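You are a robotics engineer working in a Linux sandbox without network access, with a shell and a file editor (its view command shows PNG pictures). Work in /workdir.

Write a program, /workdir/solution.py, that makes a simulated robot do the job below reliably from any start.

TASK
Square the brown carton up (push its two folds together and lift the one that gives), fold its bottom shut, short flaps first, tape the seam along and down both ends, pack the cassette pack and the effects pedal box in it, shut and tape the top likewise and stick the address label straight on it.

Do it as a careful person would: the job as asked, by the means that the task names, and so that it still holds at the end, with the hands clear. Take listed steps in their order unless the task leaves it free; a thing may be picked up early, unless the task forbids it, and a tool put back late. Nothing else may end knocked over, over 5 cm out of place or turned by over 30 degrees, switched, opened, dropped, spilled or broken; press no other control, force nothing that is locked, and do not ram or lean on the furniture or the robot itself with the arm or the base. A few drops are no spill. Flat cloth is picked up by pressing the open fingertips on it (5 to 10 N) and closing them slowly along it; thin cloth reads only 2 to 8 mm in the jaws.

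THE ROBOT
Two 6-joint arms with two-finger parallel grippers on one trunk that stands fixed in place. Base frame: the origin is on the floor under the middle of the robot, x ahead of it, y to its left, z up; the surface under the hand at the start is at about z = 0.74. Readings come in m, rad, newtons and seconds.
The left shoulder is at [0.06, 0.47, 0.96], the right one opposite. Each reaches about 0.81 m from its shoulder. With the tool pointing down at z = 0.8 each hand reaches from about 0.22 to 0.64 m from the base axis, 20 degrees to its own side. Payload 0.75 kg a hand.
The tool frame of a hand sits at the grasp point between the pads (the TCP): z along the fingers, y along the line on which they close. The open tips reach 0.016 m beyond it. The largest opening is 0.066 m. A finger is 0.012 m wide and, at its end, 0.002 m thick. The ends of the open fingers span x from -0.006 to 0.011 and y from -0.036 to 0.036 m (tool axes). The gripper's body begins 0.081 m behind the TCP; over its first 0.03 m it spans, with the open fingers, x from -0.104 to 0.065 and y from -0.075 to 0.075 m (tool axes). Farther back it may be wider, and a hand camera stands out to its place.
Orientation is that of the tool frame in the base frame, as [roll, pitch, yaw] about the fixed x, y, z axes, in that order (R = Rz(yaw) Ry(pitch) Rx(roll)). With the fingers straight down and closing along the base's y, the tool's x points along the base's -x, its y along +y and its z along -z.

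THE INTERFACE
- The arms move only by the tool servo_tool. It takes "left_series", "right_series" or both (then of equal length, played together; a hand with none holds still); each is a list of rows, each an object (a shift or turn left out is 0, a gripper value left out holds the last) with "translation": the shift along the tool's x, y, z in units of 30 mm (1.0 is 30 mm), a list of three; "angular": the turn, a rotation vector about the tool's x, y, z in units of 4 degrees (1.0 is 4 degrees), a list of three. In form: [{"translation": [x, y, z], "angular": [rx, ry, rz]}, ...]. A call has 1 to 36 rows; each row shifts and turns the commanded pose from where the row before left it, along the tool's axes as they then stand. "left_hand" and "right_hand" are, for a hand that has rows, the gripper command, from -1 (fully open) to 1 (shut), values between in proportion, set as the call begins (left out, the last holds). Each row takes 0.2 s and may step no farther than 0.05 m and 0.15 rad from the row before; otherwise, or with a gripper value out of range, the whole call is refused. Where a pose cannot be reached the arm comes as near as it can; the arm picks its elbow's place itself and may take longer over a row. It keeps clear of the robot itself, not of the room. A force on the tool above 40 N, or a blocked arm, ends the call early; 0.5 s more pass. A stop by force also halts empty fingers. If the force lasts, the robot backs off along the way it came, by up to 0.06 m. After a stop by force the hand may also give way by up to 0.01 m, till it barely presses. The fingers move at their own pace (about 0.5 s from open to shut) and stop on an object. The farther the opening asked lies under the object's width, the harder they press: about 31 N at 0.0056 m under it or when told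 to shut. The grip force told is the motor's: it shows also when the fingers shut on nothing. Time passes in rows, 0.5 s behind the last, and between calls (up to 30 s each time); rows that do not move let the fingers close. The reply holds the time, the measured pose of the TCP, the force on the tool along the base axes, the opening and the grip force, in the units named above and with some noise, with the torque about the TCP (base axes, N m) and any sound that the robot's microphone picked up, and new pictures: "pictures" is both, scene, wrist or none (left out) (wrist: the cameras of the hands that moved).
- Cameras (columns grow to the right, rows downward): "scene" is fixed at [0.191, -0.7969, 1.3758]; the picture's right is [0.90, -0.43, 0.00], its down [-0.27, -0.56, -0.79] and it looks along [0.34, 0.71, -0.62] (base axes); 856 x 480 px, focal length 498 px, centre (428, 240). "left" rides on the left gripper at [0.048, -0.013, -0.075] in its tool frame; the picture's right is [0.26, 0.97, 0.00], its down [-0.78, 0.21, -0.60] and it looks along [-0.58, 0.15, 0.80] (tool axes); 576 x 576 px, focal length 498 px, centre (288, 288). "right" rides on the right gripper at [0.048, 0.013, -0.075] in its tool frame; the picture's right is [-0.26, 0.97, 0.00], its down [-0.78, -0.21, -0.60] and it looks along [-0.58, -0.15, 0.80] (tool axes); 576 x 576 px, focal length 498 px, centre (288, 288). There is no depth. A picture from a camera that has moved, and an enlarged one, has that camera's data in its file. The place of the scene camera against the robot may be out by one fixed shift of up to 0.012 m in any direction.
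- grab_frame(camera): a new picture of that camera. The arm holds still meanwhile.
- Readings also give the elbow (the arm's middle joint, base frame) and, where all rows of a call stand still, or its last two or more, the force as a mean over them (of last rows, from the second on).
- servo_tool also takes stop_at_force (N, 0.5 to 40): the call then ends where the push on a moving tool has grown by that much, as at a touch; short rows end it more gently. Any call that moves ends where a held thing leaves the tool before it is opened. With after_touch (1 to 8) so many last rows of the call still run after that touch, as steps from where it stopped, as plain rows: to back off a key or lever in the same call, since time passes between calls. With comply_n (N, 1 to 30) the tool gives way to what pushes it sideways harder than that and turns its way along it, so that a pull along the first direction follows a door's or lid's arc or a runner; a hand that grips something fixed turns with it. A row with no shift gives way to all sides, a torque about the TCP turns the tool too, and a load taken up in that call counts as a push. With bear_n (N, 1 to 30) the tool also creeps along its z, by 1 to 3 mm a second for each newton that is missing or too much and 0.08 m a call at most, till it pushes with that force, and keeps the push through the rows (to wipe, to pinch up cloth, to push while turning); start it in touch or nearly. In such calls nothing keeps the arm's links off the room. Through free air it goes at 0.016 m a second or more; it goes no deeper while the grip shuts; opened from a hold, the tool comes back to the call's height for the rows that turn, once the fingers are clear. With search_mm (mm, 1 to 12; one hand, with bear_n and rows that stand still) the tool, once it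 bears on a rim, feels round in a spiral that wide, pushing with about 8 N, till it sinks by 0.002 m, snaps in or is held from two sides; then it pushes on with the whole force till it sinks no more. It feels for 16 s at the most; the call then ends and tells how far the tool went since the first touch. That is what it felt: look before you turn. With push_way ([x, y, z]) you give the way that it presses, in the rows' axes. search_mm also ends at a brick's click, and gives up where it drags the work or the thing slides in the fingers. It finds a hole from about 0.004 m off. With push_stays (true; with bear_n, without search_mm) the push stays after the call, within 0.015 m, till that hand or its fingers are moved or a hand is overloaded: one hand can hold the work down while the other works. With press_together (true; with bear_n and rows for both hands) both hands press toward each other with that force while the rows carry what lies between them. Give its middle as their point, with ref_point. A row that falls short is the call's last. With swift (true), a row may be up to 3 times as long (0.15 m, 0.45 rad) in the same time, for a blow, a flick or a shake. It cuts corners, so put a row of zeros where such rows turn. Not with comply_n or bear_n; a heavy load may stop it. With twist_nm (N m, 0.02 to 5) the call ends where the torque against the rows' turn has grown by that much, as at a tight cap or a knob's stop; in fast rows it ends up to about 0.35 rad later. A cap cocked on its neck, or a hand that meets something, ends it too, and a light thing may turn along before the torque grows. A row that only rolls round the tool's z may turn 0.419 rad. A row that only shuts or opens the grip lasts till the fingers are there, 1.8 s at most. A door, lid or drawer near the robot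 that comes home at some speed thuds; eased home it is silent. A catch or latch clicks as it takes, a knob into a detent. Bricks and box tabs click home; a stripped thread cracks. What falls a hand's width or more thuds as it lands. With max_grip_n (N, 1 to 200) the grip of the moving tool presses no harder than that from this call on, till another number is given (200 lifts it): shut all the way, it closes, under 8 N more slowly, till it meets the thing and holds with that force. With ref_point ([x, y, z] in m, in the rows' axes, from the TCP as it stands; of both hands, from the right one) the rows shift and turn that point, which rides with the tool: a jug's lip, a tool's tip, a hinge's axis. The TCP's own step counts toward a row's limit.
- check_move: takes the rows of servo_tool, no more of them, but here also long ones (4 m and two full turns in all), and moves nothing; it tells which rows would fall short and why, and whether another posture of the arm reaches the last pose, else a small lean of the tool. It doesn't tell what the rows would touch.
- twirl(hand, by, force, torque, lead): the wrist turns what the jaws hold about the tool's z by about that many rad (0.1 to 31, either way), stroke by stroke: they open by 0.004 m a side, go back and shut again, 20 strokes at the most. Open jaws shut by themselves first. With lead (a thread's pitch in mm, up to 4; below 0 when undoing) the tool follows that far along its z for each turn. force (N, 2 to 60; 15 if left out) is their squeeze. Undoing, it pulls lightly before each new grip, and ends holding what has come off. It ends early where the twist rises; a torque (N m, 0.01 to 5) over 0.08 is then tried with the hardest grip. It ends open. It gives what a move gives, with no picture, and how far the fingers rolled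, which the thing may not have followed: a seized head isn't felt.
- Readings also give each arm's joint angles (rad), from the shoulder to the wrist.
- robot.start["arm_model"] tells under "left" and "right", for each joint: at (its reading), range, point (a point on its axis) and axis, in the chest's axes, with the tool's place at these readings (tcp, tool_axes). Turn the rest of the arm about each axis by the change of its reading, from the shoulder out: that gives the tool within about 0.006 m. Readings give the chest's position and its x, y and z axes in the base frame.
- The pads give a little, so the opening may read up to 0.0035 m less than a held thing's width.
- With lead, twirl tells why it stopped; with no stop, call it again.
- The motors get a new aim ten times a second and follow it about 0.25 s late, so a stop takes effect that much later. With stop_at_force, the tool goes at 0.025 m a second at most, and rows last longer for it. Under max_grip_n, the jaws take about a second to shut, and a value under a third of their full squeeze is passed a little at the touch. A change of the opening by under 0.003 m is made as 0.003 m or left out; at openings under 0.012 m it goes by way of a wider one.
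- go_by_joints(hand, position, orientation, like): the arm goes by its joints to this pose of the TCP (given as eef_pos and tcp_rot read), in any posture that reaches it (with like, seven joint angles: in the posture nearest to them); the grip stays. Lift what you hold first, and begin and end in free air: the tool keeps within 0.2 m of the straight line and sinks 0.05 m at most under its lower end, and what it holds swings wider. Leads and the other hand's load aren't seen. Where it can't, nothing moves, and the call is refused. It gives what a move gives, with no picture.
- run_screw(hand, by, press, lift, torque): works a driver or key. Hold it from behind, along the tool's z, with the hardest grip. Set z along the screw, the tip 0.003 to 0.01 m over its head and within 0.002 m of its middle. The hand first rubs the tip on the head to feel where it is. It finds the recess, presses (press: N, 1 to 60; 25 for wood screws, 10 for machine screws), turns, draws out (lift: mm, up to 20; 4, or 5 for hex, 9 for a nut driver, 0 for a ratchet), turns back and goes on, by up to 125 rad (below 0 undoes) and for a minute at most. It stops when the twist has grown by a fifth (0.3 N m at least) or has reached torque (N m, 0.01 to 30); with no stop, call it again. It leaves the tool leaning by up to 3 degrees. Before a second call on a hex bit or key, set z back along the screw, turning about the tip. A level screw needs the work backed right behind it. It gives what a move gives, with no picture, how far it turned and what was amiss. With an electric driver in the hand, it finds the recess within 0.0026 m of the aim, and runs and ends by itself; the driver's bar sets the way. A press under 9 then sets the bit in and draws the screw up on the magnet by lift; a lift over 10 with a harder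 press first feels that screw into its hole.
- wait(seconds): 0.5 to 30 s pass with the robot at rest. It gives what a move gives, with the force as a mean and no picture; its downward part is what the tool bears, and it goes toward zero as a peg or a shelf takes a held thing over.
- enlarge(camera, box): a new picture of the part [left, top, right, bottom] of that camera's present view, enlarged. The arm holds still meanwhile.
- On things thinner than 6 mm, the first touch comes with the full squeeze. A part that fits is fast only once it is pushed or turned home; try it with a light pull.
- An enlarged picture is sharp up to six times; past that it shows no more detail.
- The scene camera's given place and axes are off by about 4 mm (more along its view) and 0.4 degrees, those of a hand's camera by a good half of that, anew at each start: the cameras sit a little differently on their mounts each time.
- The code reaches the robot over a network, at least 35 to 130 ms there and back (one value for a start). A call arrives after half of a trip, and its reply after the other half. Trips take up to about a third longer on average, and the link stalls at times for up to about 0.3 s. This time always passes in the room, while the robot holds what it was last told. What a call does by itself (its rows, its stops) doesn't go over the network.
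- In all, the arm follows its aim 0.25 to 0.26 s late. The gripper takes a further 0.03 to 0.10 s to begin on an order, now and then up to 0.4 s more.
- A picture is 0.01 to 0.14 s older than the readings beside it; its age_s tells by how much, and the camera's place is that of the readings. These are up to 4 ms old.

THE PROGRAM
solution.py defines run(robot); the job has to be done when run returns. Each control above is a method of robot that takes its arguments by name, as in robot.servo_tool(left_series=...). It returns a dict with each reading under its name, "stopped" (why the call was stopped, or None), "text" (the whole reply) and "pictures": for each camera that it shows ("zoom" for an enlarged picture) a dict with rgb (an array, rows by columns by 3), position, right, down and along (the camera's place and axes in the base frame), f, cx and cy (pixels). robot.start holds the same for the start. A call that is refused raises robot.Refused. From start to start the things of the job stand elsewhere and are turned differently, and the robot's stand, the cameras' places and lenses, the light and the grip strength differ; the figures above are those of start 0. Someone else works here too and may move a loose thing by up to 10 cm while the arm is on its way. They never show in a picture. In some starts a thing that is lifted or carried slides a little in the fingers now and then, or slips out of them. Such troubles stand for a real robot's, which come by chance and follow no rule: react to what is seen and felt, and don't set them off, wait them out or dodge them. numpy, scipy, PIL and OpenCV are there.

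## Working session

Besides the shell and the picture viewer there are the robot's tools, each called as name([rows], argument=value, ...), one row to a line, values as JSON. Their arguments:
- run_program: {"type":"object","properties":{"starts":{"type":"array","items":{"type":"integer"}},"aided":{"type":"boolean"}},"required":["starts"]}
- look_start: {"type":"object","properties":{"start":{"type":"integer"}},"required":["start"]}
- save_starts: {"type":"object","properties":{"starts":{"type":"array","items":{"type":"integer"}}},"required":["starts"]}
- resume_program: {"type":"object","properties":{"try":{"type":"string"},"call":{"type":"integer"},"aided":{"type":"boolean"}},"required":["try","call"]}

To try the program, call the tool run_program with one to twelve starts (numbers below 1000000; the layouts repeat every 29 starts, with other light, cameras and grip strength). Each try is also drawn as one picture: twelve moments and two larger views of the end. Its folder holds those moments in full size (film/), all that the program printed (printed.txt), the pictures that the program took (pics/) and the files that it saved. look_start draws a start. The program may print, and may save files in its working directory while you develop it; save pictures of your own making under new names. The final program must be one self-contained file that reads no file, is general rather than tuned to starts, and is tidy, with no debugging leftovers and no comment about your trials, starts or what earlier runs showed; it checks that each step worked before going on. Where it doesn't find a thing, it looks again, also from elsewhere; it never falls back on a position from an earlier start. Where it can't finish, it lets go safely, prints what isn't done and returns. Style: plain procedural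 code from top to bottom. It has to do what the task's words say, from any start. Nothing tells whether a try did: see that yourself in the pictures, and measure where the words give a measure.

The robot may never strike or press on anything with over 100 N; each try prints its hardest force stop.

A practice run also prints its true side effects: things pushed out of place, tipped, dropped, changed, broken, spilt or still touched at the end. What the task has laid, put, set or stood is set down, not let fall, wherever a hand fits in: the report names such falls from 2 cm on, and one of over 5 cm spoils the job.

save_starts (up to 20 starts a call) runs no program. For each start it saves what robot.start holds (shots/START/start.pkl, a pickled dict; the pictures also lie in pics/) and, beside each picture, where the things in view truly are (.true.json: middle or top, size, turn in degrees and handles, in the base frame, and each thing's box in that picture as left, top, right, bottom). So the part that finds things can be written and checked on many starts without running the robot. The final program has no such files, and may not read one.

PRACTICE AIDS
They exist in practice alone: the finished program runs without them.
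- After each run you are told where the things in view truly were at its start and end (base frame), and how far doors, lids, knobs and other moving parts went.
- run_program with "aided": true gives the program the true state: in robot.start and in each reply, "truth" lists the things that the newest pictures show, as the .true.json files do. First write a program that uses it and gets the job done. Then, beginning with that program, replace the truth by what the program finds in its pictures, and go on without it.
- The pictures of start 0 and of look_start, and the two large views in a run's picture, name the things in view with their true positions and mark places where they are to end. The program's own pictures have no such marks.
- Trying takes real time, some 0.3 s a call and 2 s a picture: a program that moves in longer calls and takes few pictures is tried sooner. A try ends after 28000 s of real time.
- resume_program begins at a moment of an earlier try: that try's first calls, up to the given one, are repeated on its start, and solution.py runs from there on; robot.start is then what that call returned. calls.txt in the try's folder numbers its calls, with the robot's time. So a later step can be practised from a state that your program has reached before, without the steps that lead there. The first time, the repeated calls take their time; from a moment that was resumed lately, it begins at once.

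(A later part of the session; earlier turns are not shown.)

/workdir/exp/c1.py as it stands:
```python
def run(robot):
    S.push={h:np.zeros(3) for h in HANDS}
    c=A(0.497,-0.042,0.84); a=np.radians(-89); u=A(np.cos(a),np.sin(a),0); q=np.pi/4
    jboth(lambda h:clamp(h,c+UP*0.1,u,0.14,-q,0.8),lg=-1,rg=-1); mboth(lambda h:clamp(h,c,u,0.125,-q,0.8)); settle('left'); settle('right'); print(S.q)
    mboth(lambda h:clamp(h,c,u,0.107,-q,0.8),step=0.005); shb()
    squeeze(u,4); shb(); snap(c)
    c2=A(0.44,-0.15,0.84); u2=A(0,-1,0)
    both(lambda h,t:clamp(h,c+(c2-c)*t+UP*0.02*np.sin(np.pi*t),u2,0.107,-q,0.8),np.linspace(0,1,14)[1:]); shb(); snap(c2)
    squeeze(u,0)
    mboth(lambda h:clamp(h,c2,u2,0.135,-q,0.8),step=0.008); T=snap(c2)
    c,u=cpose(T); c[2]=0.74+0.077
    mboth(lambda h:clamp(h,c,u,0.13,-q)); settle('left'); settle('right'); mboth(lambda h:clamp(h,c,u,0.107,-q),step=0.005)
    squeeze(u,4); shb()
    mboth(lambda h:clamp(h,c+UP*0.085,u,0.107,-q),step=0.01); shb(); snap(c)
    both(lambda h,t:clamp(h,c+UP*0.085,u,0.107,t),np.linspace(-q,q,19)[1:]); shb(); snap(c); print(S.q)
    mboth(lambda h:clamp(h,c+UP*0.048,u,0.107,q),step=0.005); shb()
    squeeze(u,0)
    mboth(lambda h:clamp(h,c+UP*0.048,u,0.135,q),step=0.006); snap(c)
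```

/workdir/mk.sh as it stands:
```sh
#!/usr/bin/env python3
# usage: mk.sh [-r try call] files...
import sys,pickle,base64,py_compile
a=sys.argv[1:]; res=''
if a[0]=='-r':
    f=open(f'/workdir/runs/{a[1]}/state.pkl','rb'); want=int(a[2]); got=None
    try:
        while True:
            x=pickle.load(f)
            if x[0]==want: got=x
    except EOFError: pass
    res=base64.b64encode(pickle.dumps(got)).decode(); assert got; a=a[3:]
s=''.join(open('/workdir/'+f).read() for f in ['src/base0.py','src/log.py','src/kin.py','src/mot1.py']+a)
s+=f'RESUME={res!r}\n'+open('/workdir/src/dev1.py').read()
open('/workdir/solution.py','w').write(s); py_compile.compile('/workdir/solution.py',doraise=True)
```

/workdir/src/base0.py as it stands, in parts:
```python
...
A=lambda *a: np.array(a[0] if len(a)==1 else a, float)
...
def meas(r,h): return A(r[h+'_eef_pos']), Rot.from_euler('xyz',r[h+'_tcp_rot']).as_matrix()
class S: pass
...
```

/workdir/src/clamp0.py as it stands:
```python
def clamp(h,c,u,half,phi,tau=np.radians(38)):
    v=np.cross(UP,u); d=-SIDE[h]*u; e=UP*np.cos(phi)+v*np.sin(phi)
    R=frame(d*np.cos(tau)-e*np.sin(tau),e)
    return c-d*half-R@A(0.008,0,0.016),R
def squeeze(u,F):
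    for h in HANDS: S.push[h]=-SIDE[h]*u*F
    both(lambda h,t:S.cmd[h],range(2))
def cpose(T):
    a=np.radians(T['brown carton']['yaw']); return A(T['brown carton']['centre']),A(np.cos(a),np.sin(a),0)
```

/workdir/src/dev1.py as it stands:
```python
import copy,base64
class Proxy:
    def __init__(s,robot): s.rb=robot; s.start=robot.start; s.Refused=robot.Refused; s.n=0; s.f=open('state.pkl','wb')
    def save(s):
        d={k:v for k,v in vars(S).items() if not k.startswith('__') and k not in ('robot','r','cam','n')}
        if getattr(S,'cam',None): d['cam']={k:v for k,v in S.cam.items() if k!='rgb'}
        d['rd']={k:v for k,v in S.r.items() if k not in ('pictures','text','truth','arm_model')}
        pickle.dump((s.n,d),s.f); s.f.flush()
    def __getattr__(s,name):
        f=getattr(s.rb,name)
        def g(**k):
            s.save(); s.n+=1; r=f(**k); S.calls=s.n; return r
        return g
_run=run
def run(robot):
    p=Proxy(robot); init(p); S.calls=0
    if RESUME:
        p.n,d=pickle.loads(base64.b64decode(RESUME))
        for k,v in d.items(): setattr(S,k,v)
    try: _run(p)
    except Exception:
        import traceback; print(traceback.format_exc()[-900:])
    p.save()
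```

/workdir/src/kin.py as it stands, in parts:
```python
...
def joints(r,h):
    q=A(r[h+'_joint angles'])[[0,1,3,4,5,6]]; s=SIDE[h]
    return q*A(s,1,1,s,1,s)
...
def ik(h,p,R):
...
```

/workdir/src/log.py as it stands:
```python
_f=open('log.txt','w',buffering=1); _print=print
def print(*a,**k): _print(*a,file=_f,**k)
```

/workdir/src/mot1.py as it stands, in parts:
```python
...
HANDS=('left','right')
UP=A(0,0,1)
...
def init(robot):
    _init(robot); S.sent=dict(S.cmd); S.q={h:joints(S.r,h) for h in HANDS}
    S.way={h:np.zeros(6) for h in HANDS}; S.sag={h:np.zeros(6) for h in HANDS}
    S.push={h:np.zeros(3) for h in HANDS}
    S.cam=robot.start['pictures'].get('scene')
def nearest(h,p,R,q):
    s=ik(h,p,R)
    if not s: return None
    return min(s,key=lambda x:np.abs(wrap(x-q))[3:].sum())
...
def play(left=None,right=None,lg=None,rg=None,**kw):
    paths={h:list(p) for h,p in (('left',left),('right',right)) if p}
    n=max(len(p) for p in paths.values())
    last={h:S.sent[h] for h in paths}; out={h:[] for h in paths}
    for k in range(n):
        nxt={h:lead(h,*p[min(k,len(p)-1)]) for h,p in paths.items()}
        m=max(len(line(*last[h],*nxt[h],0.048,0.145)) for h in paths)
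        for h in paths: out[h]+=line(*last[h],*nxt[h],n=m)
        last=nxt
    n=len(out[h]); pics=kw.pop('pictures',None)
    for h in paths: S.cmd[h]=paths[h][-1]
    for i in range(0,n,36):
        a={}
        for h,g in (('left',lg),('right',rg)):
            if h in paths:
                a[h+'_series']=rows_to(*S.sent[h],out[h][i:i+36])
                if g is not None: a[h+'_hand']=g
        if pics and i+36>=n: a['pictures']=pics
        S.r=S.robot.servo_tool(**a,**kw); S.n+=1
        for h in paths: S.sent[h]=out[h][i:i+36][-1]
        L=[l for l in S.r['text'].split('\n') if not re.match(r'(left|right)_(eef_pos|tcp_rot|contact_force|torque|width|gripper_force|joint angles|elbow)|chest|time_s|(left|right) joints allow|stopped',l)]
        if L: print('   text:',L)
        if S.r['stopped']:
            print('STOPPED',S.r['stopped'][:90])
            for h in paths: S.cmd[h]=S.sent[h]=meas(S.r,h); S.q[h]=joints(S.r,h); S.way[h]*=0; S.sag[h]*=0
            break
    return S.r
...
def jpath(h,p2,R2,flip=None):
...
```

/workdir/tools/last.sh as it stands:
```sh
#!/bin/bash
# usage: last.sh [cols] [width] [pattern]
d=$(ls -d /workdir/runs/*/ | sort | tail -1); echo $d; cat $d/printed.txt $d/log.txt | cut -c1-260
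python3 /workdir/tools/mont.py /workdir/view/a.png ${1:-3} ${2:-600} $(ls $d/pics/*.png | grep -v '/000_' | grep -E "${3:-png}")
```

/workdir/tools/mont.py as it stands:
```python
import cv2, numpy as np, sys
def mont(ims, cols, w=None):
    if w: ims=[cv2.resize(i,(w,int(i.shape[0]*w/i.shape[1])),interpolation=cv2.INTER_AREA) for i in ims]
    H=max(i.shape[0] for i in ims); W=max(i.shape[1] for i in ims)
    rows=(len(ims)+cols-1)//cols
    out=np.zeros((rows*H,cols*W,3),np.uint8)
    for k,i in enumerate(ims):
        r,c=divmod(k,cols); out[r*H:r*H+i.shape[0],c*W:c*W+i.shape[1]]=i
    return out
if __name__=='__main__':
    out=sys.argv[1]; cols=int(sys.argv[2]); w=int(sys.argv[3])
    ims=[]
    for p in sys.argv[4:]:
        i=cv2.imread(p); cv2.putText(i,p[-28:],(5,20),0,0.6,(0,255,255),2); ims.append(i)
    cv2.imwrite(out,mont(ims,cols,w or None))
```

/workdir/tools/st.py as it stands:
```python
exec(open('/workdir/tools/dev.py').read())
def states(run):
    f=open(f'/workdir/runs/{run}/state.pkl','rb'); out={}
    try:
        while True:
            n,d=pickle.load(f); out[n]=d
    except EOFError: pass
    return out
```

View /workdir/view/a.png

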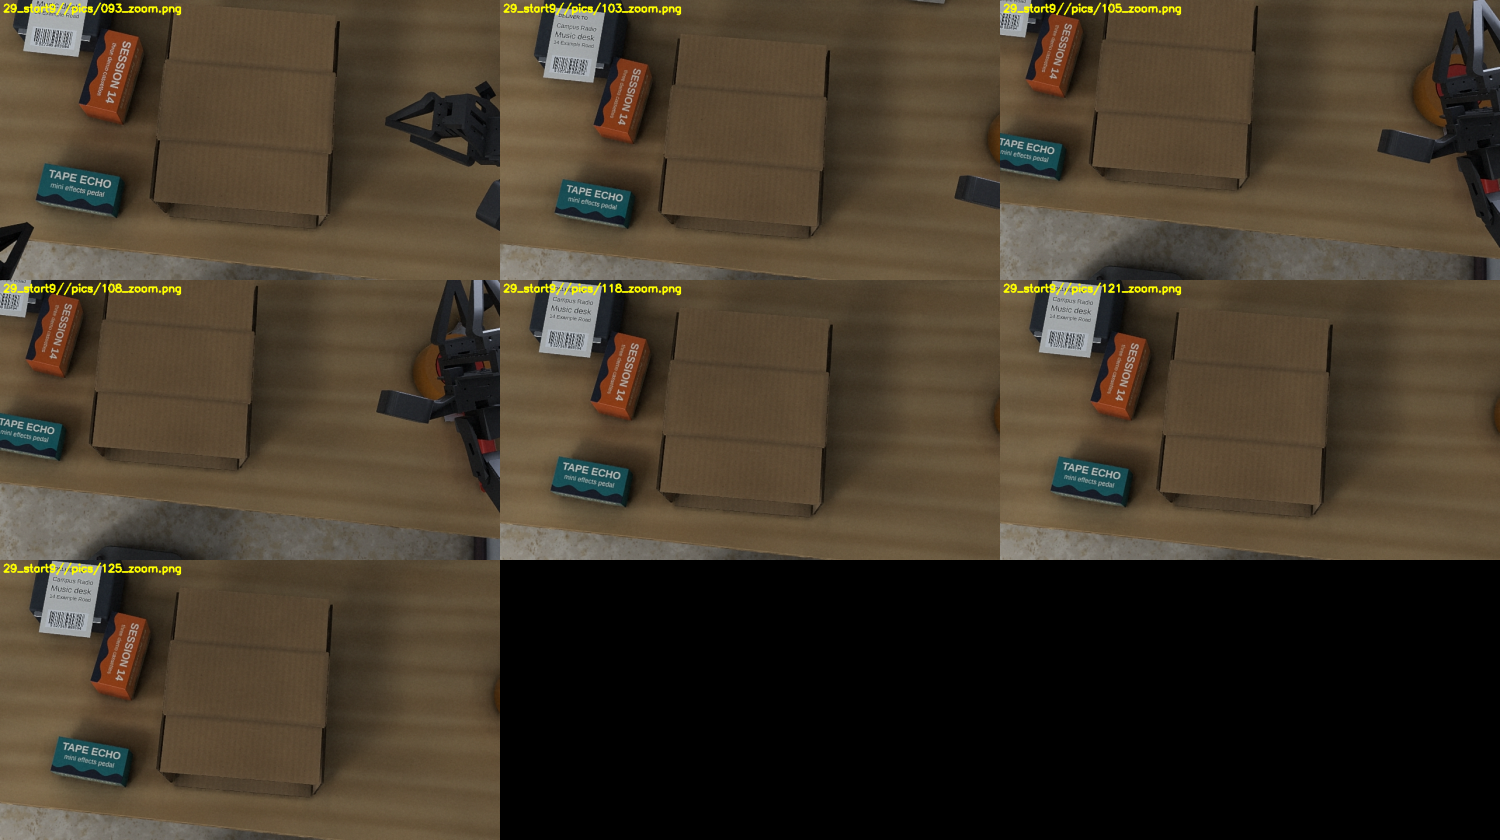

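```bash
cd /workdir && python3 - <<'EOF'
exec(open('/workdir/tools/st.py').read())
exec(open('src/mot1.py').read()); exec(open('src/clamp0.py').read())
d=states('028_start9')[72]
for k,v in d.items(): setattr(S,k,v)
S.r=d['rd']
c=A(0.497,-0.042,0.84); a=np.radians(-89); u=A(np.cos(a),np.sin(a),0); q=np.pi/4
for h in HANDS:
    print(h,joints(S.r,h),S.q[h],ik(h,*clamp(h,c+UP*0.1,u,0.14,-q,0.8)))
    qq=S.q[h]
    for p,R in jpath(h,*clamp(h,c+UP*0.1,u,0.14,-q,0.8))[:8]:
        qq=nearest(h,p,R,qq); print('  ',qq)
print(states('029_start9')[73]['rd']['right_joint angles'])
EOF
grep -c . runs/029_start9/calls.txt
```

```text
left [-1.059 -0.297  2.286  0.81   0.553  0.433] [-0.4665  0.5088  1.3753 -0.8139  1.0128  1.4493] [array([-0.5886,  0.3252,  1.8882, -1.8509,  0.2997, -0.141 ]), array([-0.5886,  0.3252,  1.8882,  1.2906, -0.2997,  3.0006])]
   [-0.4723  0.5     1.3997 -0.8633  0.9789  1.3736]
   [-0.4781  0.4913  1.4242 -0.9126  0.9449  1.2979]
   [-0.4839  0.4825  1.4486 -0.962   0.911   1.2221]
   [-0.4897  0.4738  1.473  -1.0114  0.877   1.1464]
   [-0.4956  0.465   1.4974 -1.0608  0.843   1.0707]
   [-0.5014  0.4563  1.5219 -1.1102  0.8091  0.9949]
   [-0.5072  0.4476  1.5463 -1.1596  0.7751  0.9192]
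   [-0.513   0.4388  1.5707 -1.209   0.7412  0.8435]
right [0.209 0.449 1.742 1.042 1.044 2.738] [ 0.2932  0.438   1.4935  0.8372  1.1256 -1.6409] [array([0.3689, 0.243 , 2.0196, 1.708 , 0.5052, 0.1246]), array([ 0.3689,  0.243 ,  2.0196, -1.4336, -0.5052, -3.017 ])]
   [ 0.2968  0.4287  1.5186  0.8787  1.0961 -1.5568]
   [ 0.3004  0.4194  1.5436  0.9202  1.0665 -1.4727]
   [ 0.304   0.4101  1.5687  0.9616  1.037  -1.3886]
   [ 0.3076  0.4009  1.5937  1.0031  1.0074 -1.3046]
   [ 0.3112  0.3916  1.6188  1.0446  0.9779 -1.2205]
   [ 0.3148  0.3823  1.6438  1.086   0.9484 -1.1364]
   [ 0.3184  0.373   1.6689  1.1275  0.9188 -1.0524]
   [ 0.322   0.3637  1.6939  1.169   0.8893 -0.9683]
[0.218, 0.435, 0.0, 1.733, 1.025, 1.04, 3.06]
101
```

```bash
cd /workdir && python3 - <<'EOF'
s=open('src/mot1.py').read()
s=s.replace("    paths={h:list(p) for h,p in (('left',left)","    S.robot.save()\n    paths={h:list(p) for h,p in (('left',left)")
s=s.replace("        if L: print('   text:',L)\n","        if L: print('   text:',L)\n        if 'out of reach' in S.r['text']: raise RuntimeError('desync')\n")
open('src/mot1.py','w').write(s)
s=open('mk.sh').read().replace("if x[0]==want: got=x","if x[0]==want and got is None: got=x")
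open('mk.sh','w').write(s)
s=open('exp/c1.py').read()
s=s.replace("    S.push={h:np.zeros(3) for h in HANDS}\n","    for h in HANDS: S.cmd[h]=meas(S.r,h); S.q[h]=joints(S.r,h)\n")
open('exp/c1.py','w').write(s)
EOF
./mk.sh -r 028_start9 72 src/clamp0.py exp/c1.py
```

```text
(no output)
```

resume_program(try="028_start9", call=72, aided=true)

```text
start 9: the program ran to its end; ended at 268 s after 26 calls; force stops 0; side effects: none; picture: runs/030_start9/film.png
truly, at the start (base frame, m): brown carton middle [0.49, -0.055, 0.742], turned -90.0 degrees; cassette pack middle [0.548, 0.108, 0.775], turned 164.0 degrees; brown carton inside top [0.445, -0.055, 0.818], turned -90.0 degrees; effects pedal box middle [0.387, 0.18, 0.764], turned -94.0 degrees; address label middle [0.62, 0.24, 0.815], turned -90.0 degrees; brown carton back bottom flap middle [0.401, -0.205, 0.751], turned to 0.0 degrees (shut 90.0, open 0.0); brown carton front bottom flap middle [0.401, -0.055, 0.742], turned to 0.0 degrees (shut 90.0, open 0.0); brown carton back wall middle [0.49, -0.205, 0.751], turned to 178.0 degrees (shut 90.0, open 0.0); brown carton left bottom flap middle [0.405, -0.025, 0.748], turned to 0.0 degrees (shut 90.0, open 0.0); brown carton left wall middle [0.49, -0.025, 0.748], turned to 2.0 degrees (shut 90.0, open 0.0); brown carton back top flap middle [0.579, -0.205, 0.751], turned to 0.0 degrees (shut 90.0, open 0.0); brown carton front top flap middle [0.579, -0.055, 0.742], turned to 0.0 degrees (shut 90.0, open 0.0); brown carton left top flap middle [0.575, -0.025, 0.748], turned to 0.0 degrees (shut 90.0, open 0.0); label feeder middle [0.646, 0.24, 0.777], turned -90.0 degrees; red tape gun middle [0.529, -0.486, 0.769], turned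 10.0 degrees
truly, at the end (base frame, m): brown carton middle [0.456, -0.135, 0.742], turned -90.0 degrees; cassette pack middle [0.551, 0.159, 0.775], turned 172.0 degrees; effects pedal box middle [0.387, 0.18, 0.764], turned -94.0 degrees; address label middle [0.62, 0.24, 0.815], turned -90.0 degrees; brown carton left wall middle [0.457, -0.036, 0.819], turned to 84.2 degrees (shut 90.0, open 0.0); brown carton right wall middle [0.456, -0.25, 0.818], turned to 84.2 degrees (shut 90.0, open 0.0); brown carton left bottom flap middle [0.372, -0.036, 0.818], turned to 0.3 degrees (shut 90.0, open 0.0); brown carton right top flap middle [0.541, -0.25, 0.818], turned to 0.0 degrees (shut 90.0, open 0.0); brown carton left top flap middle [0.542, -0.037, 0.818], turned to 1.4 degrees (shut 90.0, open 0.0); brown carton right bottom flap middle [0.371, -0.249, 0.818], turned to -0.0 degrees (shut 90.0, open 0.0); brown carton back wall middle [0.456, -0.15, 0.895], turned to 95.8 degrees (shut 90.0, open 0.0); brown carton back top flap middle [0.545, -0.151, 0.895], turned to -1.1 degrees (shut 90.0, open 0.0); brown carton back bottom flap middle [0.368, -0.15, 0.894], turned to 1.5 degrees (shut 90.0, open 0.0); brown carton front bottom flap middle [0.368, -0.135, 0.742], turned to 0.0 degrees (shut 90.0, open 0.0); brown carton front top flap middle [0.545, -0.136, 0.742], turned to 0.1 degrees (shut 90.0, open 0.0); red tape gun middle [0.529, -0.486, 0.769], turned 10.0 degrees
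truly, parts that move: brown carton back bottom flap turns from 90 (shut) to 0 (open) degrees: 0 at the start, 0 to 1.5 on the way, 1.5 at the end; brown carton front bottom flap turns from 90 (shut) to 0 (open) degrees: 0 at the start, 0 to 0 on the way, 0 at the end; brown carton back wall turns from 90 (shut) to 0 (open) degrees: 178 at the start, 87.3 to 178 on the way, 95.8 at the end; brown carton left bottom flap turns from 90 (shut) to 0 (open) degrees: 0 at the start, 0 to 0.3 on the way, 0.3 at the end; brown carton left wall turns from 90 (shut) to 0 (open) degrees: 2 at the start, 2 to 92.7 on the way, 84.2 at the end; brown carton back top flap turns from 90 (shut) to 0 (open) degrees: 0 at the start, -1.3 to 0 on the way, -1.1 at the end; brown carton front top flap turns from 90 (shut) to 0 (open) degrees: 0 at the start, 0 to 0.1 on the way, 0.1 at the end; brown carton left top flap turns from 90 (shut) to 0 (open) degrees: 0 at the start, 0 to 1.4 on the way, 1.4 at the end
```

```bash
cd /workdir && tools/last.sh 3 500 | cut -c1-200
```

```text
/workdir/runs/030_start9/
{'left': array([-0.6193,  0.5754,  1.8891, -2.4665,  0.4265,  0.4907]), 'right': array([ 0.4074,  0.5065,  2.0373,  2.1891,  0.5874, -0.4012])}
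[79]  l p [0.492 0.082 0.843] err [ 1.4  0.1 -0.9] [ 0.1  0.2 -0.2] F [-4.0, 4.3, 2.1] w 0.066 0.1
[79]  r p [ 0.493 -0.166  0.844] err [-1.8 -0.1 -0.5] [-0.2  0.  -0.3] F [-3.5, -2.8, 2.1] w 0.066 0.1
[80]  l p [0.494 0.082 0.844] err [ 3.1 -0.2 -0.2] [ 0.2 -0.4  0. ] F [-2.6, 7.2, 2.6] w 0.066 0.1
[80]  r p [ 0.494 -0.165  0.844] err [-0.9  0.6  0. ] [-0.4 -0.3  0.1] F [-3.8, -6.2, 2.4] w 0.066 0.0
   T[81]: brown carton [0.497, -0.042, 0.742] yaw -89.0 tilt 0 | bb=2 bt=-1 bw=95 fb=-0 ft=0 lb=0 lt=1 lw=85 rb=-0 rt=-0 rw=85 
[82]  l p [ 0.441 -0.026  0.845] err [4.9 0.6 1.2] [-0.  -0.6 -0.1] F [-3.6, 10.8, 1.4] w 0.066 0.0
[82]  r p [ 0.435 -0.272  0.845] err [-1.1  2.4  0.9] [-0.4 -0.2  0.6] F [1.0, -2.4, 2.2] w 0.066 0.2
   T[83]: brown carton [0.46, -0.146, 0.745] yaw -88.0 tilt 2 | bb=2 bt=-1 bw=97 fb=0 ft=0 lb=0 lt=1 lw=83 rb=-0 rt=-0 rw=83 
   T[86]: brown carton [0.46, -0.147, 0.742] yaw -88.0 tilt 0 | bb=2 bt=-1 bw=96 fb=0 ft=0 lb=0 lt=1 lw=84 rb=-0 rt=-0 rw=84 
[90]  l p [ 0.456 -0.022  0.817] err [ 2.4  0.5 -2.9] [0.2 0.3 0.1] F [-4.0, 8.4, 2.2] w 0.066 0.0
[90]  r p [ 0.463 -0.271  0.82 ] err [1.3 0.8 0.2] [ 0.1 -0.6  0.1] F [0.7, -3.9, -0.6] w 0.066 0.0
[91]  l p [ 0.454 -0.024  0.903] err [ 0.8 -1.7 -1.5] [ 0.1 -0.2 -0.4] F [0.0, 3.9, -3.6] w 0.066 0.0
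[91]  r p [ 0.461 -0.271  0.908] err [-0.7  0.6  3.4] [-0.  -0.5  0.5] F [-0.2, -2.8, -3.7] w 0.066 0.0
   T[92]: brown carton [0.463, -0.144, 0.753] yaw -86.0 tilt 6 | bb=2 bt=-1 bw=100 fb=0 ft=0 lb=0 lt=1 lw=80 rb=-0 rt=-0 rw=80 
[93]  l p [ 0.461 -0.021  0.902] err [ 3.2  1.2 -3. ] [ 0.7 -0.   0.3] F [-10.8, 10.4, 1.5] w 0.066 0.2
[93]  r p [ 0.468 -0.271  0.904] err [ 1.3  0.5 -0.7] [ 0.3 -0.9 -0.6] F [-8.0, -2.8, 0.3] w 0.066 0.1
   T[94]: brown carton [0.447, -0.136, 0.762] yaw -95.0 tilt 11 | bb=2 bt=-1 bw=106 fb=0 ft=0 lb=0 lt=1 lw=74 rb=-0 rt=0 rw=74 
{'left': array([-0.6058,  1.0555,  0.7323, -1.1503,  1.3563, -2.3344]), 'right': array([0.0887, 0.7251, 1.3833, 0.9538, 1.6851, 1.7952])}
[95]  l p [ 0.462 -0.022  0.867] err [ 3.6  0.4 -0.7] [0.1 0.1 0.5] F [3.0, 0.4, 2.4] w 0.066 0.1
[95]  r p [ 0.468 -0.271  0.867] err [ 1.3 -0.  -0.7] [ 0.  -0.7 -0.5] F [-1.2, -1.7, 1.1] w 0.066 0.0
   T[98]: brown carton [0.456, -0.135, 0.742] yaw -90.0 tilt 0 | bb=2 bt=-1 bw=96 fb=0 ft=0 lb=0 lt=1 lw=84 rb=-0 rt=0 rw=84 
```

View /workdir/view/a.png

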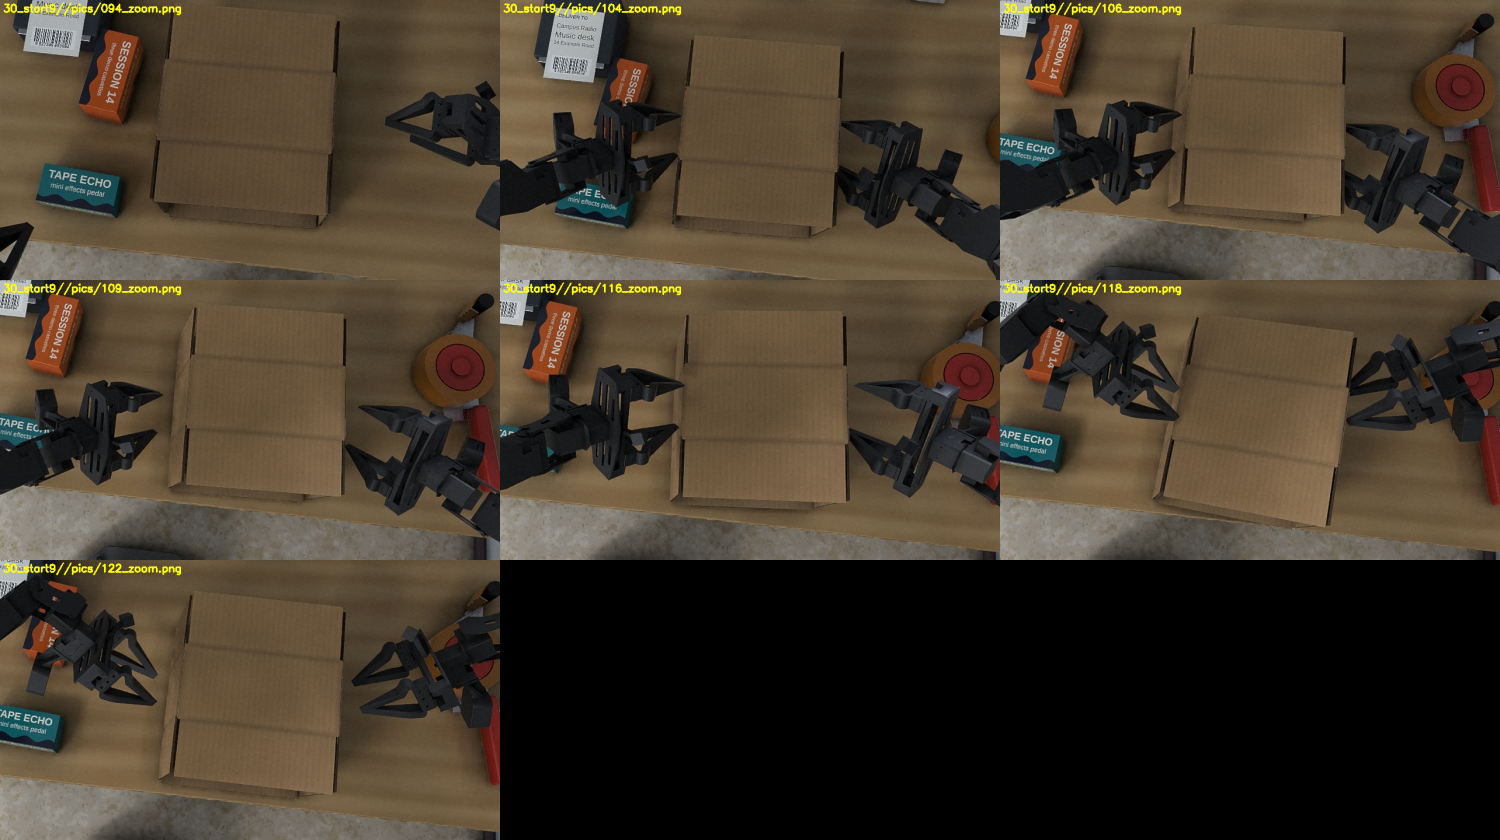

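```bash
cd /workdir; ls; ls src exp tools; cat src/base0.py src/log.py src/kin.py src/mot1.py src/dev1.py; cat mk.sh
```

```text
__pycache__
exp
mk.sh
pics
runs
shots
solution.py
src
start0
tools
view
exp:
c1.py
e1.py
e2.py
e3.py
e4.py
g1.py
g2.py
id1.py
id2.py
s1.py
s2.py
s3.py

src:
base0.py
clamp0.py
dev1.py
gun0.py
kin.py
log.py
mot0.py
mot1.py

tools:
dev.py
last.sh
mont.py
plan.py
st.py
import numpy as np, cv2, json, pickle
from scipy.spatial.transform import Rotation as Rot
np.set_printoptions(precision=4, suppress=True, linewidth=200)
A=lambda *a: np.array(a[0] if len(a)==1 else a, float)
def unit(v):
    v=np.asarray(v,float); return v/np.linalg.norm(v)
def rv(v): return Rot.from_rotvec(v).as_matrix()
def vr(R): return Rot.from_matrix(R).as_rotvec()
def Rz(a): return rv([0,0,a])
def frame(z,x):
    z=unit(z); x=unit(np.asarray(x,float)-z*np.dot(x,z)); return np.column_stack([x,np.cross(z,x),z])
def meas(r,h): return A(r[h+'_eef_pos']), Rot.from_euler('xyz',r[h+'_tcp_rot']).as_matrix()
class S: pass
def init(robot):
    S.robot=robot; S.r=robot.start; S.n=0
    S.cmd={h:meas(S.r,h) for h in ('left','right')}
def rows_to(p,R,path):
    rows=[]
    for p2,R2 in path:
        rows.append({'translation':[float(x) for x in R.T@(p2-p)/0.03],'angular':[float(x) for x in vr(R.T@R2)/np.radians(4)]})
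        p,R=p2,R2
    return rows
def line(p,R,p2,R2,step=0.03,turn=0.12,n=None):
    w=vr(R.T@R2)
    n=n or max(1,int(np.ceil(max(np.linalg.norm(p2-p)/step,np.linalg.norm(w)/turn))))
    return [(p+(p2-p)*k/n,R@rv(w*k/n)) for k in range(1,n+1)]
def show(tag=''):
    r=S.r
    for h in ('left','right'):
        p,R=meas(r,h); pc,Rc=S.cmd[h]
        print(tag,h,'p',p,'err',p-pc,np.degrees(vr(R@Rc.T)).round(1),'F',r[h+'_contact_force'],'w',r[h+'_width'],'stop',r['stopped'])
def move(h,p2,R2=None,grip=None,step=0.03,turn=0.12,**kw):
    p,R=S.cmd[h]
    if R2 is None: R2=R
    path=line(p,R,A(p2),R2,step,turn)
    for i in range(0,len(path),36):
        a={h+'_series':rows_to(*S.cmd[h],path[i:i+36])}
        if grip is not None: a[h+'_hand']=grip
        S.r=S.robot.servo_tool(**a,**kw); S.cmd[h]=path[i:i+36][-1]
    return S.r
def truth(r): return {t['name']:t for t in r.get('truth',[])}
_f=open('log.txt','w',buffering=1); _print=print
def print(*a,**k): _print(*a,file=_f,**k)
def Ry(a): return rv([0,a,0])
def Rx(a): return rv([a,0,0])
SIDE={'left':-1.0,'right':1.0}
SHOULDER={'left':A(0.06,0.47,0.96),'right':A(0.06,-0.47,0.96)}
UPPER,BEND,FORE,HAND=0.30585,0.1959,0.3,0.1997
LIMITS=A([[-3.05,3.05],[-1.815,1.22],[0.035,3.10],[-3.05,3.05],[-1.83,2.199],[-3.05,3.05]])
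def joints(r,h):
    q=A(r[h+'_joint angles'])[[0,1,3,4,5,6]]; s=SIDE[h]
    return q*A(s,1,1,s,1,s)
def fk(h,q):
    B=Rz(q[0]); e=SHOULDER[h]+B@Ry(q[1]+BEND)@A(0,0,UPPER)
    F=B@Ry(q[1]+q[2]); w=e+F[:,2]*FORE
    R=F@Rz(q[3])@Ry(q[4])@Rz(q[5])
    return w+R[:,2]*HAND,R,e,w
def wrap(a): return (a+np.pi)%(2*np.pi)-np.pi
def ik(h,p,R):
    d=p-R[:,2]*HAND-SHOULDER[h]; D=np.linalg.norm(d)
    if D>=UPPER+FORE-1e-4 or D<0.03: return []
    q0=np.arctan2(d[1],d[0]); el=np.arctan2(np.hypot(d[0],d[1]),d[2])
    a=np.arccos((UPPER**2+D*D-FORE**2)/(2*UPPER*D)); b=np.arccos((FORE**2+D*D-UPPER**2)/(2*FORE*D))
    q1=el-a-BEND; q2=el+b-q1
    M=(Rz(q0)@Ry(q1+q2)).T@R
    q4=np.arccos(np.clip(M[2,2],-1,1)); q3=np.arctan2(M[1,2],M[0,2]); q5=np.arctan2(M[2,1],-M[2,0])
    return [A(q0,q1,q2,q3,q4,q5),A(q0,q1,q2,wrap(q3+np.pi),-q4,wrap(q5+np.pi))]
def margin(q): return min((q-LIMITS[:,0]).min(),(LIMITS[:,1]-q).min())
def reach(h,p,R): return UPPER+FORE-np.linalg.norm(p-R[:,2]*HAND-SHOULDER[h])
def project(cam,P):
    d=A(P)-cam['position']; z=d@A(cam['along'])
    return np.stack([cam['cx']+cam['f']*(d@A(cam['right']))/z,cam['cy']+cam['f']*(d@A(cam['down']))/z],-1)
def ray(cam,px):
    px=A(px); return A(cam['along'])+((px[...,0:1]-cam['cx'])*A(cam['right'])+(px[...,1:2]-cam['cy'])*A(cam['down']))/cam['f']
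def on_plane(cam,px,z):
    d=ray(cam,px); return A(cam['position'])+d*((z-cam['position'][2])/d[...,2:3])
def zoom(P,half=0.15,camera='scene',cam=None):
    cam=cam or S.cam
    c=project(cam,P); s=half*cam['f']/((A(P)-cam['position'])@A(cam['along']))
    H,W=(480,856) if camera=='scene' else (576,576)
    box=[int(max(0,c[0]-s*W/H)),int(max(0,c[1]-s)),int(min(W,c[0]+s*W/H)),int(min(H,c[1]+s))]
    return S.robot.enlarge(camera=camera,box=box)
def jac(h,q):
    p,R,e,w=fk(h,q); B=Rz(q[0]); F=B@Ry(q[1]+q[2])
    ax=[A(0,0,1),B[:,1],B[:,1],F[:,2],(F@Rz(q[3]))[:,1],R[:,2]]; at=[SHOULDER[h],SHOULDER[h],e,w,w,w]
    return np.array([np.r_[np.cross(a,p-o),a] for a,o in zip(ax,at)]).T
import re
HANDS=('left','right')
UP=A(0,0,1)
DOWN=frame([0,0,-1],[-1,0,0])
PLAY=A(0.0025,0.019,0.0065,0.004,0.004,0.003); SAG=A(-0.001,0.007,0.003,0.003,0.002,-0.001)
STIFF=A(200,150,150,45,50,10)
_init=init
def init(robot):
    _init(robot); S.sent=dict(S.cmd); S.q={h:joints(S.r,h) for h in HANDS}
    S.way={h:np.zeros(6) for h in HANDS}; S.sag={h:np.zeros(6) for h in HANDS}
    S.push={h:np.zeros(3) for h in HANDS}
    S.cam=robot.start['pictures'].get('scene')
def nearest(h,p,R,q):
    s=ik(h,p,R)
    if not s: return None
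    return min(s,key=lambda x:np.abs(wrap(x-q))[3:].sum())
def lead(h,p,R):
    q=nearest(h,p,R,S.q[h])
    if q is None or margin(q)<0:
        print('UNREACHABLE',h,p,R[:,2],reach(h,p,R),q); raise RuntimeError('unreachable')
    S.way[h]=np.clip(S.way[h]+wrap(q-S.q[h])/0.0015,-1,1); S.q[h]=q
    return fk(h,q+PLAY*S.way[h]-S.sag[h]+jac(h,q)[:3].T@S.push[h]/STIFF)[:2]
def play(left=None,right=None,lg=None,rg=None,**kw):
    S.robot.save()
    paths={h:list(p) for h,p in (('left',left),('right',right)) if p}
    n=max(len(p) for p in paths.values())
    last={h:S.sent[h] for h in paths}; out={h:[] for h in paths}
    for k in range(n):
        nxt={h:lead(h,*p[min(k,len(p)-1)]) for h,p in paths.items()}
        m=max(len(line(*last[h],*nxt[h],0.048,0.145)) for h in paths)
        for h in paths: out[h]+=line(*last[h],*nxt[h],n=m)
        last=nxt
    n=len(out[h]); pics=kw.pop('pictures',None)
    for h in paths: S.cmd[h]=paths[h][-1]
    for i in range(0,n,36):
        a={}
        for h,g in (('left',lg),('right',rg)):
            if h in paths:
                a[h+'_series']=rows_to(*S.sent[h],out[h][i:i+36])
                if g is not None: a[h+'_hand']=g
        if pics and i+36>=n: a['pictures']=pics
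        S.r=S.robot.servo_tool(**a,**kw); S.n+=1
        for h in paths: S.sent[h]=out[h][i:i+36][-1]
        L=[l for l in S.r['text'].split('\n') if not re.match(r'(left|right)_(eef_pos|tcp_rot|contact_force|torque|width|gripper_force|joint angles|elbow)|chest|time_s|(left|right) joints allow|stopped',l)]
        if L: print('   text:',L)
        if 'out of reach' in S.r['text']: raise RuntimeError('desync')
        if S.r['stopped']:
            print('STOPPED',S.r['stopped'][:90])
            for h in paths: S.cmd[h]=S.sent[h]=meas(S.r,h); S.q[h]=joints(S.r,h); S.way[h]*=0; S.sag[h]*=0
            break
    return S.r
def path(h,*way,step=0.03,turn=0.12):
    p,R=S.cmd[h]; out=[]
    for w in way:
        p2,R2=w if isinstance(w,tuple) else (w,R)
        out+=line(p,R,A(p2),R2,step,turn); p,R=A(p2),R2
    return out
def mv(h,*way,grip=None,step=0.03,turn=0.12,**kw):
    return play(**{h:path(h,*way,step=step,turn=turn),h[0]+'g':grip},**kw)
def settle(h,n=2,tol=0.0012):
    for k in range(n):
        p,R=meas(S.r,h)
        if np.linalg.norm(p-S.cmd[h][0])<tol: return
        q=nearest(h,p,R,S.q[h]); S.sag[h]=S.sag[h]+wrap(q-S.q[h]); S.q[h]=q
        play(**{h:[S.cmd[h]]})
def jpath(h,p2,R2,flip=None):
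    q=joints(S.r,h); p,R=S.cmd[h]
    q=min(ik(h,p,R),key=lambda s:np.abs(wrap(s-q)).sum())
    s=[x for x in ik(h,A(p2),R2) if margin(x)>0]
    q2=min(s,key=lambda s:np.abs(s-q).sum()) if flip is None else ik(h,A(p2),R2)[flip]
    n=2
    while True:
        out=[fk(h,q+(q2-q)*k/n)[:2] for k in range(n+1)]
        if all(np.linalg.norm(a[0]-b[0])<0.04 and np.linalg.norm(vr(a[1].T@b[1]))<0.13 for a,b in zip(out,out[1:])) and np.abs(q2-q).max()/n<0.2: return out[1:]
        n+=1
def jmv(h,p2,R2,grip=None,flip=None,**kw): return play(**{h:jpath(h,p2,R2,flip),h[0]+'g':grip},**kw)
def sh(h,tag=''):
    r=S.r; p,R=meas(r,h); pc,Rc=S.cmd[h]
    print(f'[{S.calls}]',tag,h[0],'p',p.round(3),'err',((p-pc)*1000).round(1),np.degrees(vr(R@Rc.T)).round(1),'F',r[h+'_contact_force'],'w',r[h+'_width'],r[h+'_gripper_force'])
def tr(r,names=('brown carton',)):
    T=truth(r); s=''
    for n in names:
        if n in T: t=T[n]; s+=f"{n} {t['centre']} yaw {t['yaw']} tilt {t['tilt']} | "
    for n,t in sorted(T.items()):
        if 'now' in t: w=n.split()[2:]; s+=''.join(x[0] for x in w[:2])+f"={t['now']:.0f} "
    print(f"   T[{S.calls}]:",s); return T
def snap(P,half=0.2,names=('brown carton',)):
    r=zoom(P,half,cam=S.cam); S.n+=1; return tr(r,names)
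def pic(c):
    r=S.robot.grab_frame(camera=c); S.n+=1
    if c=='scene': S.cam=r['pictures']['scene']
    return r
def opening(w): return float(np.clip(1-2*w/0.066,-1,1))
def touch(h,d=-UP,far=0.04,step=0.004,lag=0.004,coarse=0):
    if coarse: mv(h,S.cmd[h][0]+d*coarse,step=0.008)
    for k in range(int(far/step)):
        mv(h,S.cmd[h][0]+d*step)
        if (S.cmd[h][0]-meas(S.r,h)[0])@d>lag: return True
    return False
def cam_in_tool(h):
    s=SIDE[h]
    Ct=np.column_stack([[-0.26*s,0.97,0],[-0.78,-0.21*s,-0.6],[-0.58,-0.15*s,0.8]]); U,_,V=np.linalg.svd(Ct)
    return A(0.048,0.013*s,-0.075),U@V
def lookpose(h,pos,look,zmin=0.77):
    best=None; pc,Ct=cam_in_tool(h)
    for roll in np.radians(np.arange(0,360,10)):
        al=unit(look-pos); x=unit(np.cross(al,[0.3,1,0.1])); x=rv(al*roll)@x
        R=np.column_stack([x,np.cross(al,x),al])@Ct.T; p=pos-R@pc
        pts=p+A([[0,0.036,0.016],[0,-0.036,0.016],[0.065,0,-0.075],[-0.104,0,-0.1],[0.025,0.075,-0.08],[0.025,-0.075,-0.08],[-0.025,0.075,-0.08],[-0.025,-0.075,-0.08],[0.03,0.03,-0.2],[-0.03,-0.03,-0.2]])@R.T
        for q in ik(h,p,R)[:1]:
            if pts[:,2].min()>zmin and margin(q)>0.1:
                sc=min(margin(q),reach(h,p,R)*10)-0.1*abs(q[5])-0.1*abs(q[3])
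                if best is None or sc>best[0]: best=(sc,p,R)
    return best and best[1:]
def goz(h,z,tol=0.0012,n=8):
    for k in range(n):
        e=z-meas(S.r,h)[0][2]
        if abs(e)<tol: return
        mv(h,S.cmd[h][0]+UP*np.clip(e*1.2,-0.008,0.008))

def both(f,ts,**kw): return play(**{h:[f(h,t) for t in ts] for h in HANDS},**kw)
def jboth(f,**kw): return play(**{h:jpath(h,*f(h)) for h in HANDS},**kw)
def mboth(f,step=0.02,**kw): return play(**{h:path(h,f(h),step=step) for h in HANDS},**kw)
def shb(tag=''):
    for h in HANDS: sh(h,tag)
import copy,base64
class Proxy:
    def __init__(s,robot): s.rb=robot; s.start=robot.start; s.Refused=robot.Refused; s.n=0; s.f=open('state.pkl','wb')
    def save(s):
        d={k:v for k,v in vars(S).items() if not k.startswith('__') and k not in ('robot','r','cam','n')}
        if getattr(S,'cam',None): d['cam']={k:v for k,v in S.cam.items() if k!='rgb'}
        d['rd']={k:v for k,v in S.r.items() if k not in ('pictures','text','truth','arm_model')}
        pickle.dump((s.n,d),s.f); s.f.flush()
    def __getattr__(s,name):
        f=getattr(s.rb,name)
        def g(**k):
            s.save(); s.n+=1; r=f(**k); S.calls=s.n; return r
        return g
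_run=run
def run(robot):
    p=Proxy(robot); init(p); S.calls=0
    if RESUME:
        p.n,d=pickle.loads(base64.b64decode(RESUME))
        for k,v in d.items(): setattr(S,k,v)
    try: _run(p)
    except Exception:
        import traceback; print(traceback.format_exc()[-900:])
    p.save()
#!/usr/bin/env python3
# usage: mk.sh [-r try call] files...
import sys,pickle,base64,py_compile
a=sys.argv[1:]; res=''
if a[0]=='-r':
    f=open(f'/workdir/runs/{a[1]}/state.pkl','rb'); want=int(a[2]); got=None
    try:
        while True:
            x=pickle.load(f)
            if x[0]==want and got is None: got=x
    except EOFError: pass
    res=base64.b64encode(pickle.dumps(got)).decode(); assert got; a=a[3:]
s=''.join(open('/workdir/'+f).read() for f in ['src/base0.py','src/log.py','src/kin.py','src/mot1.py']+a)
s+=f'RESUME={res!r}\n'+open('/workdir/src/dev1.py').read()
open('/workdir/solution.py','w').write(s); py_compile.compile('/workdir/solution.py',doraise=True)
```

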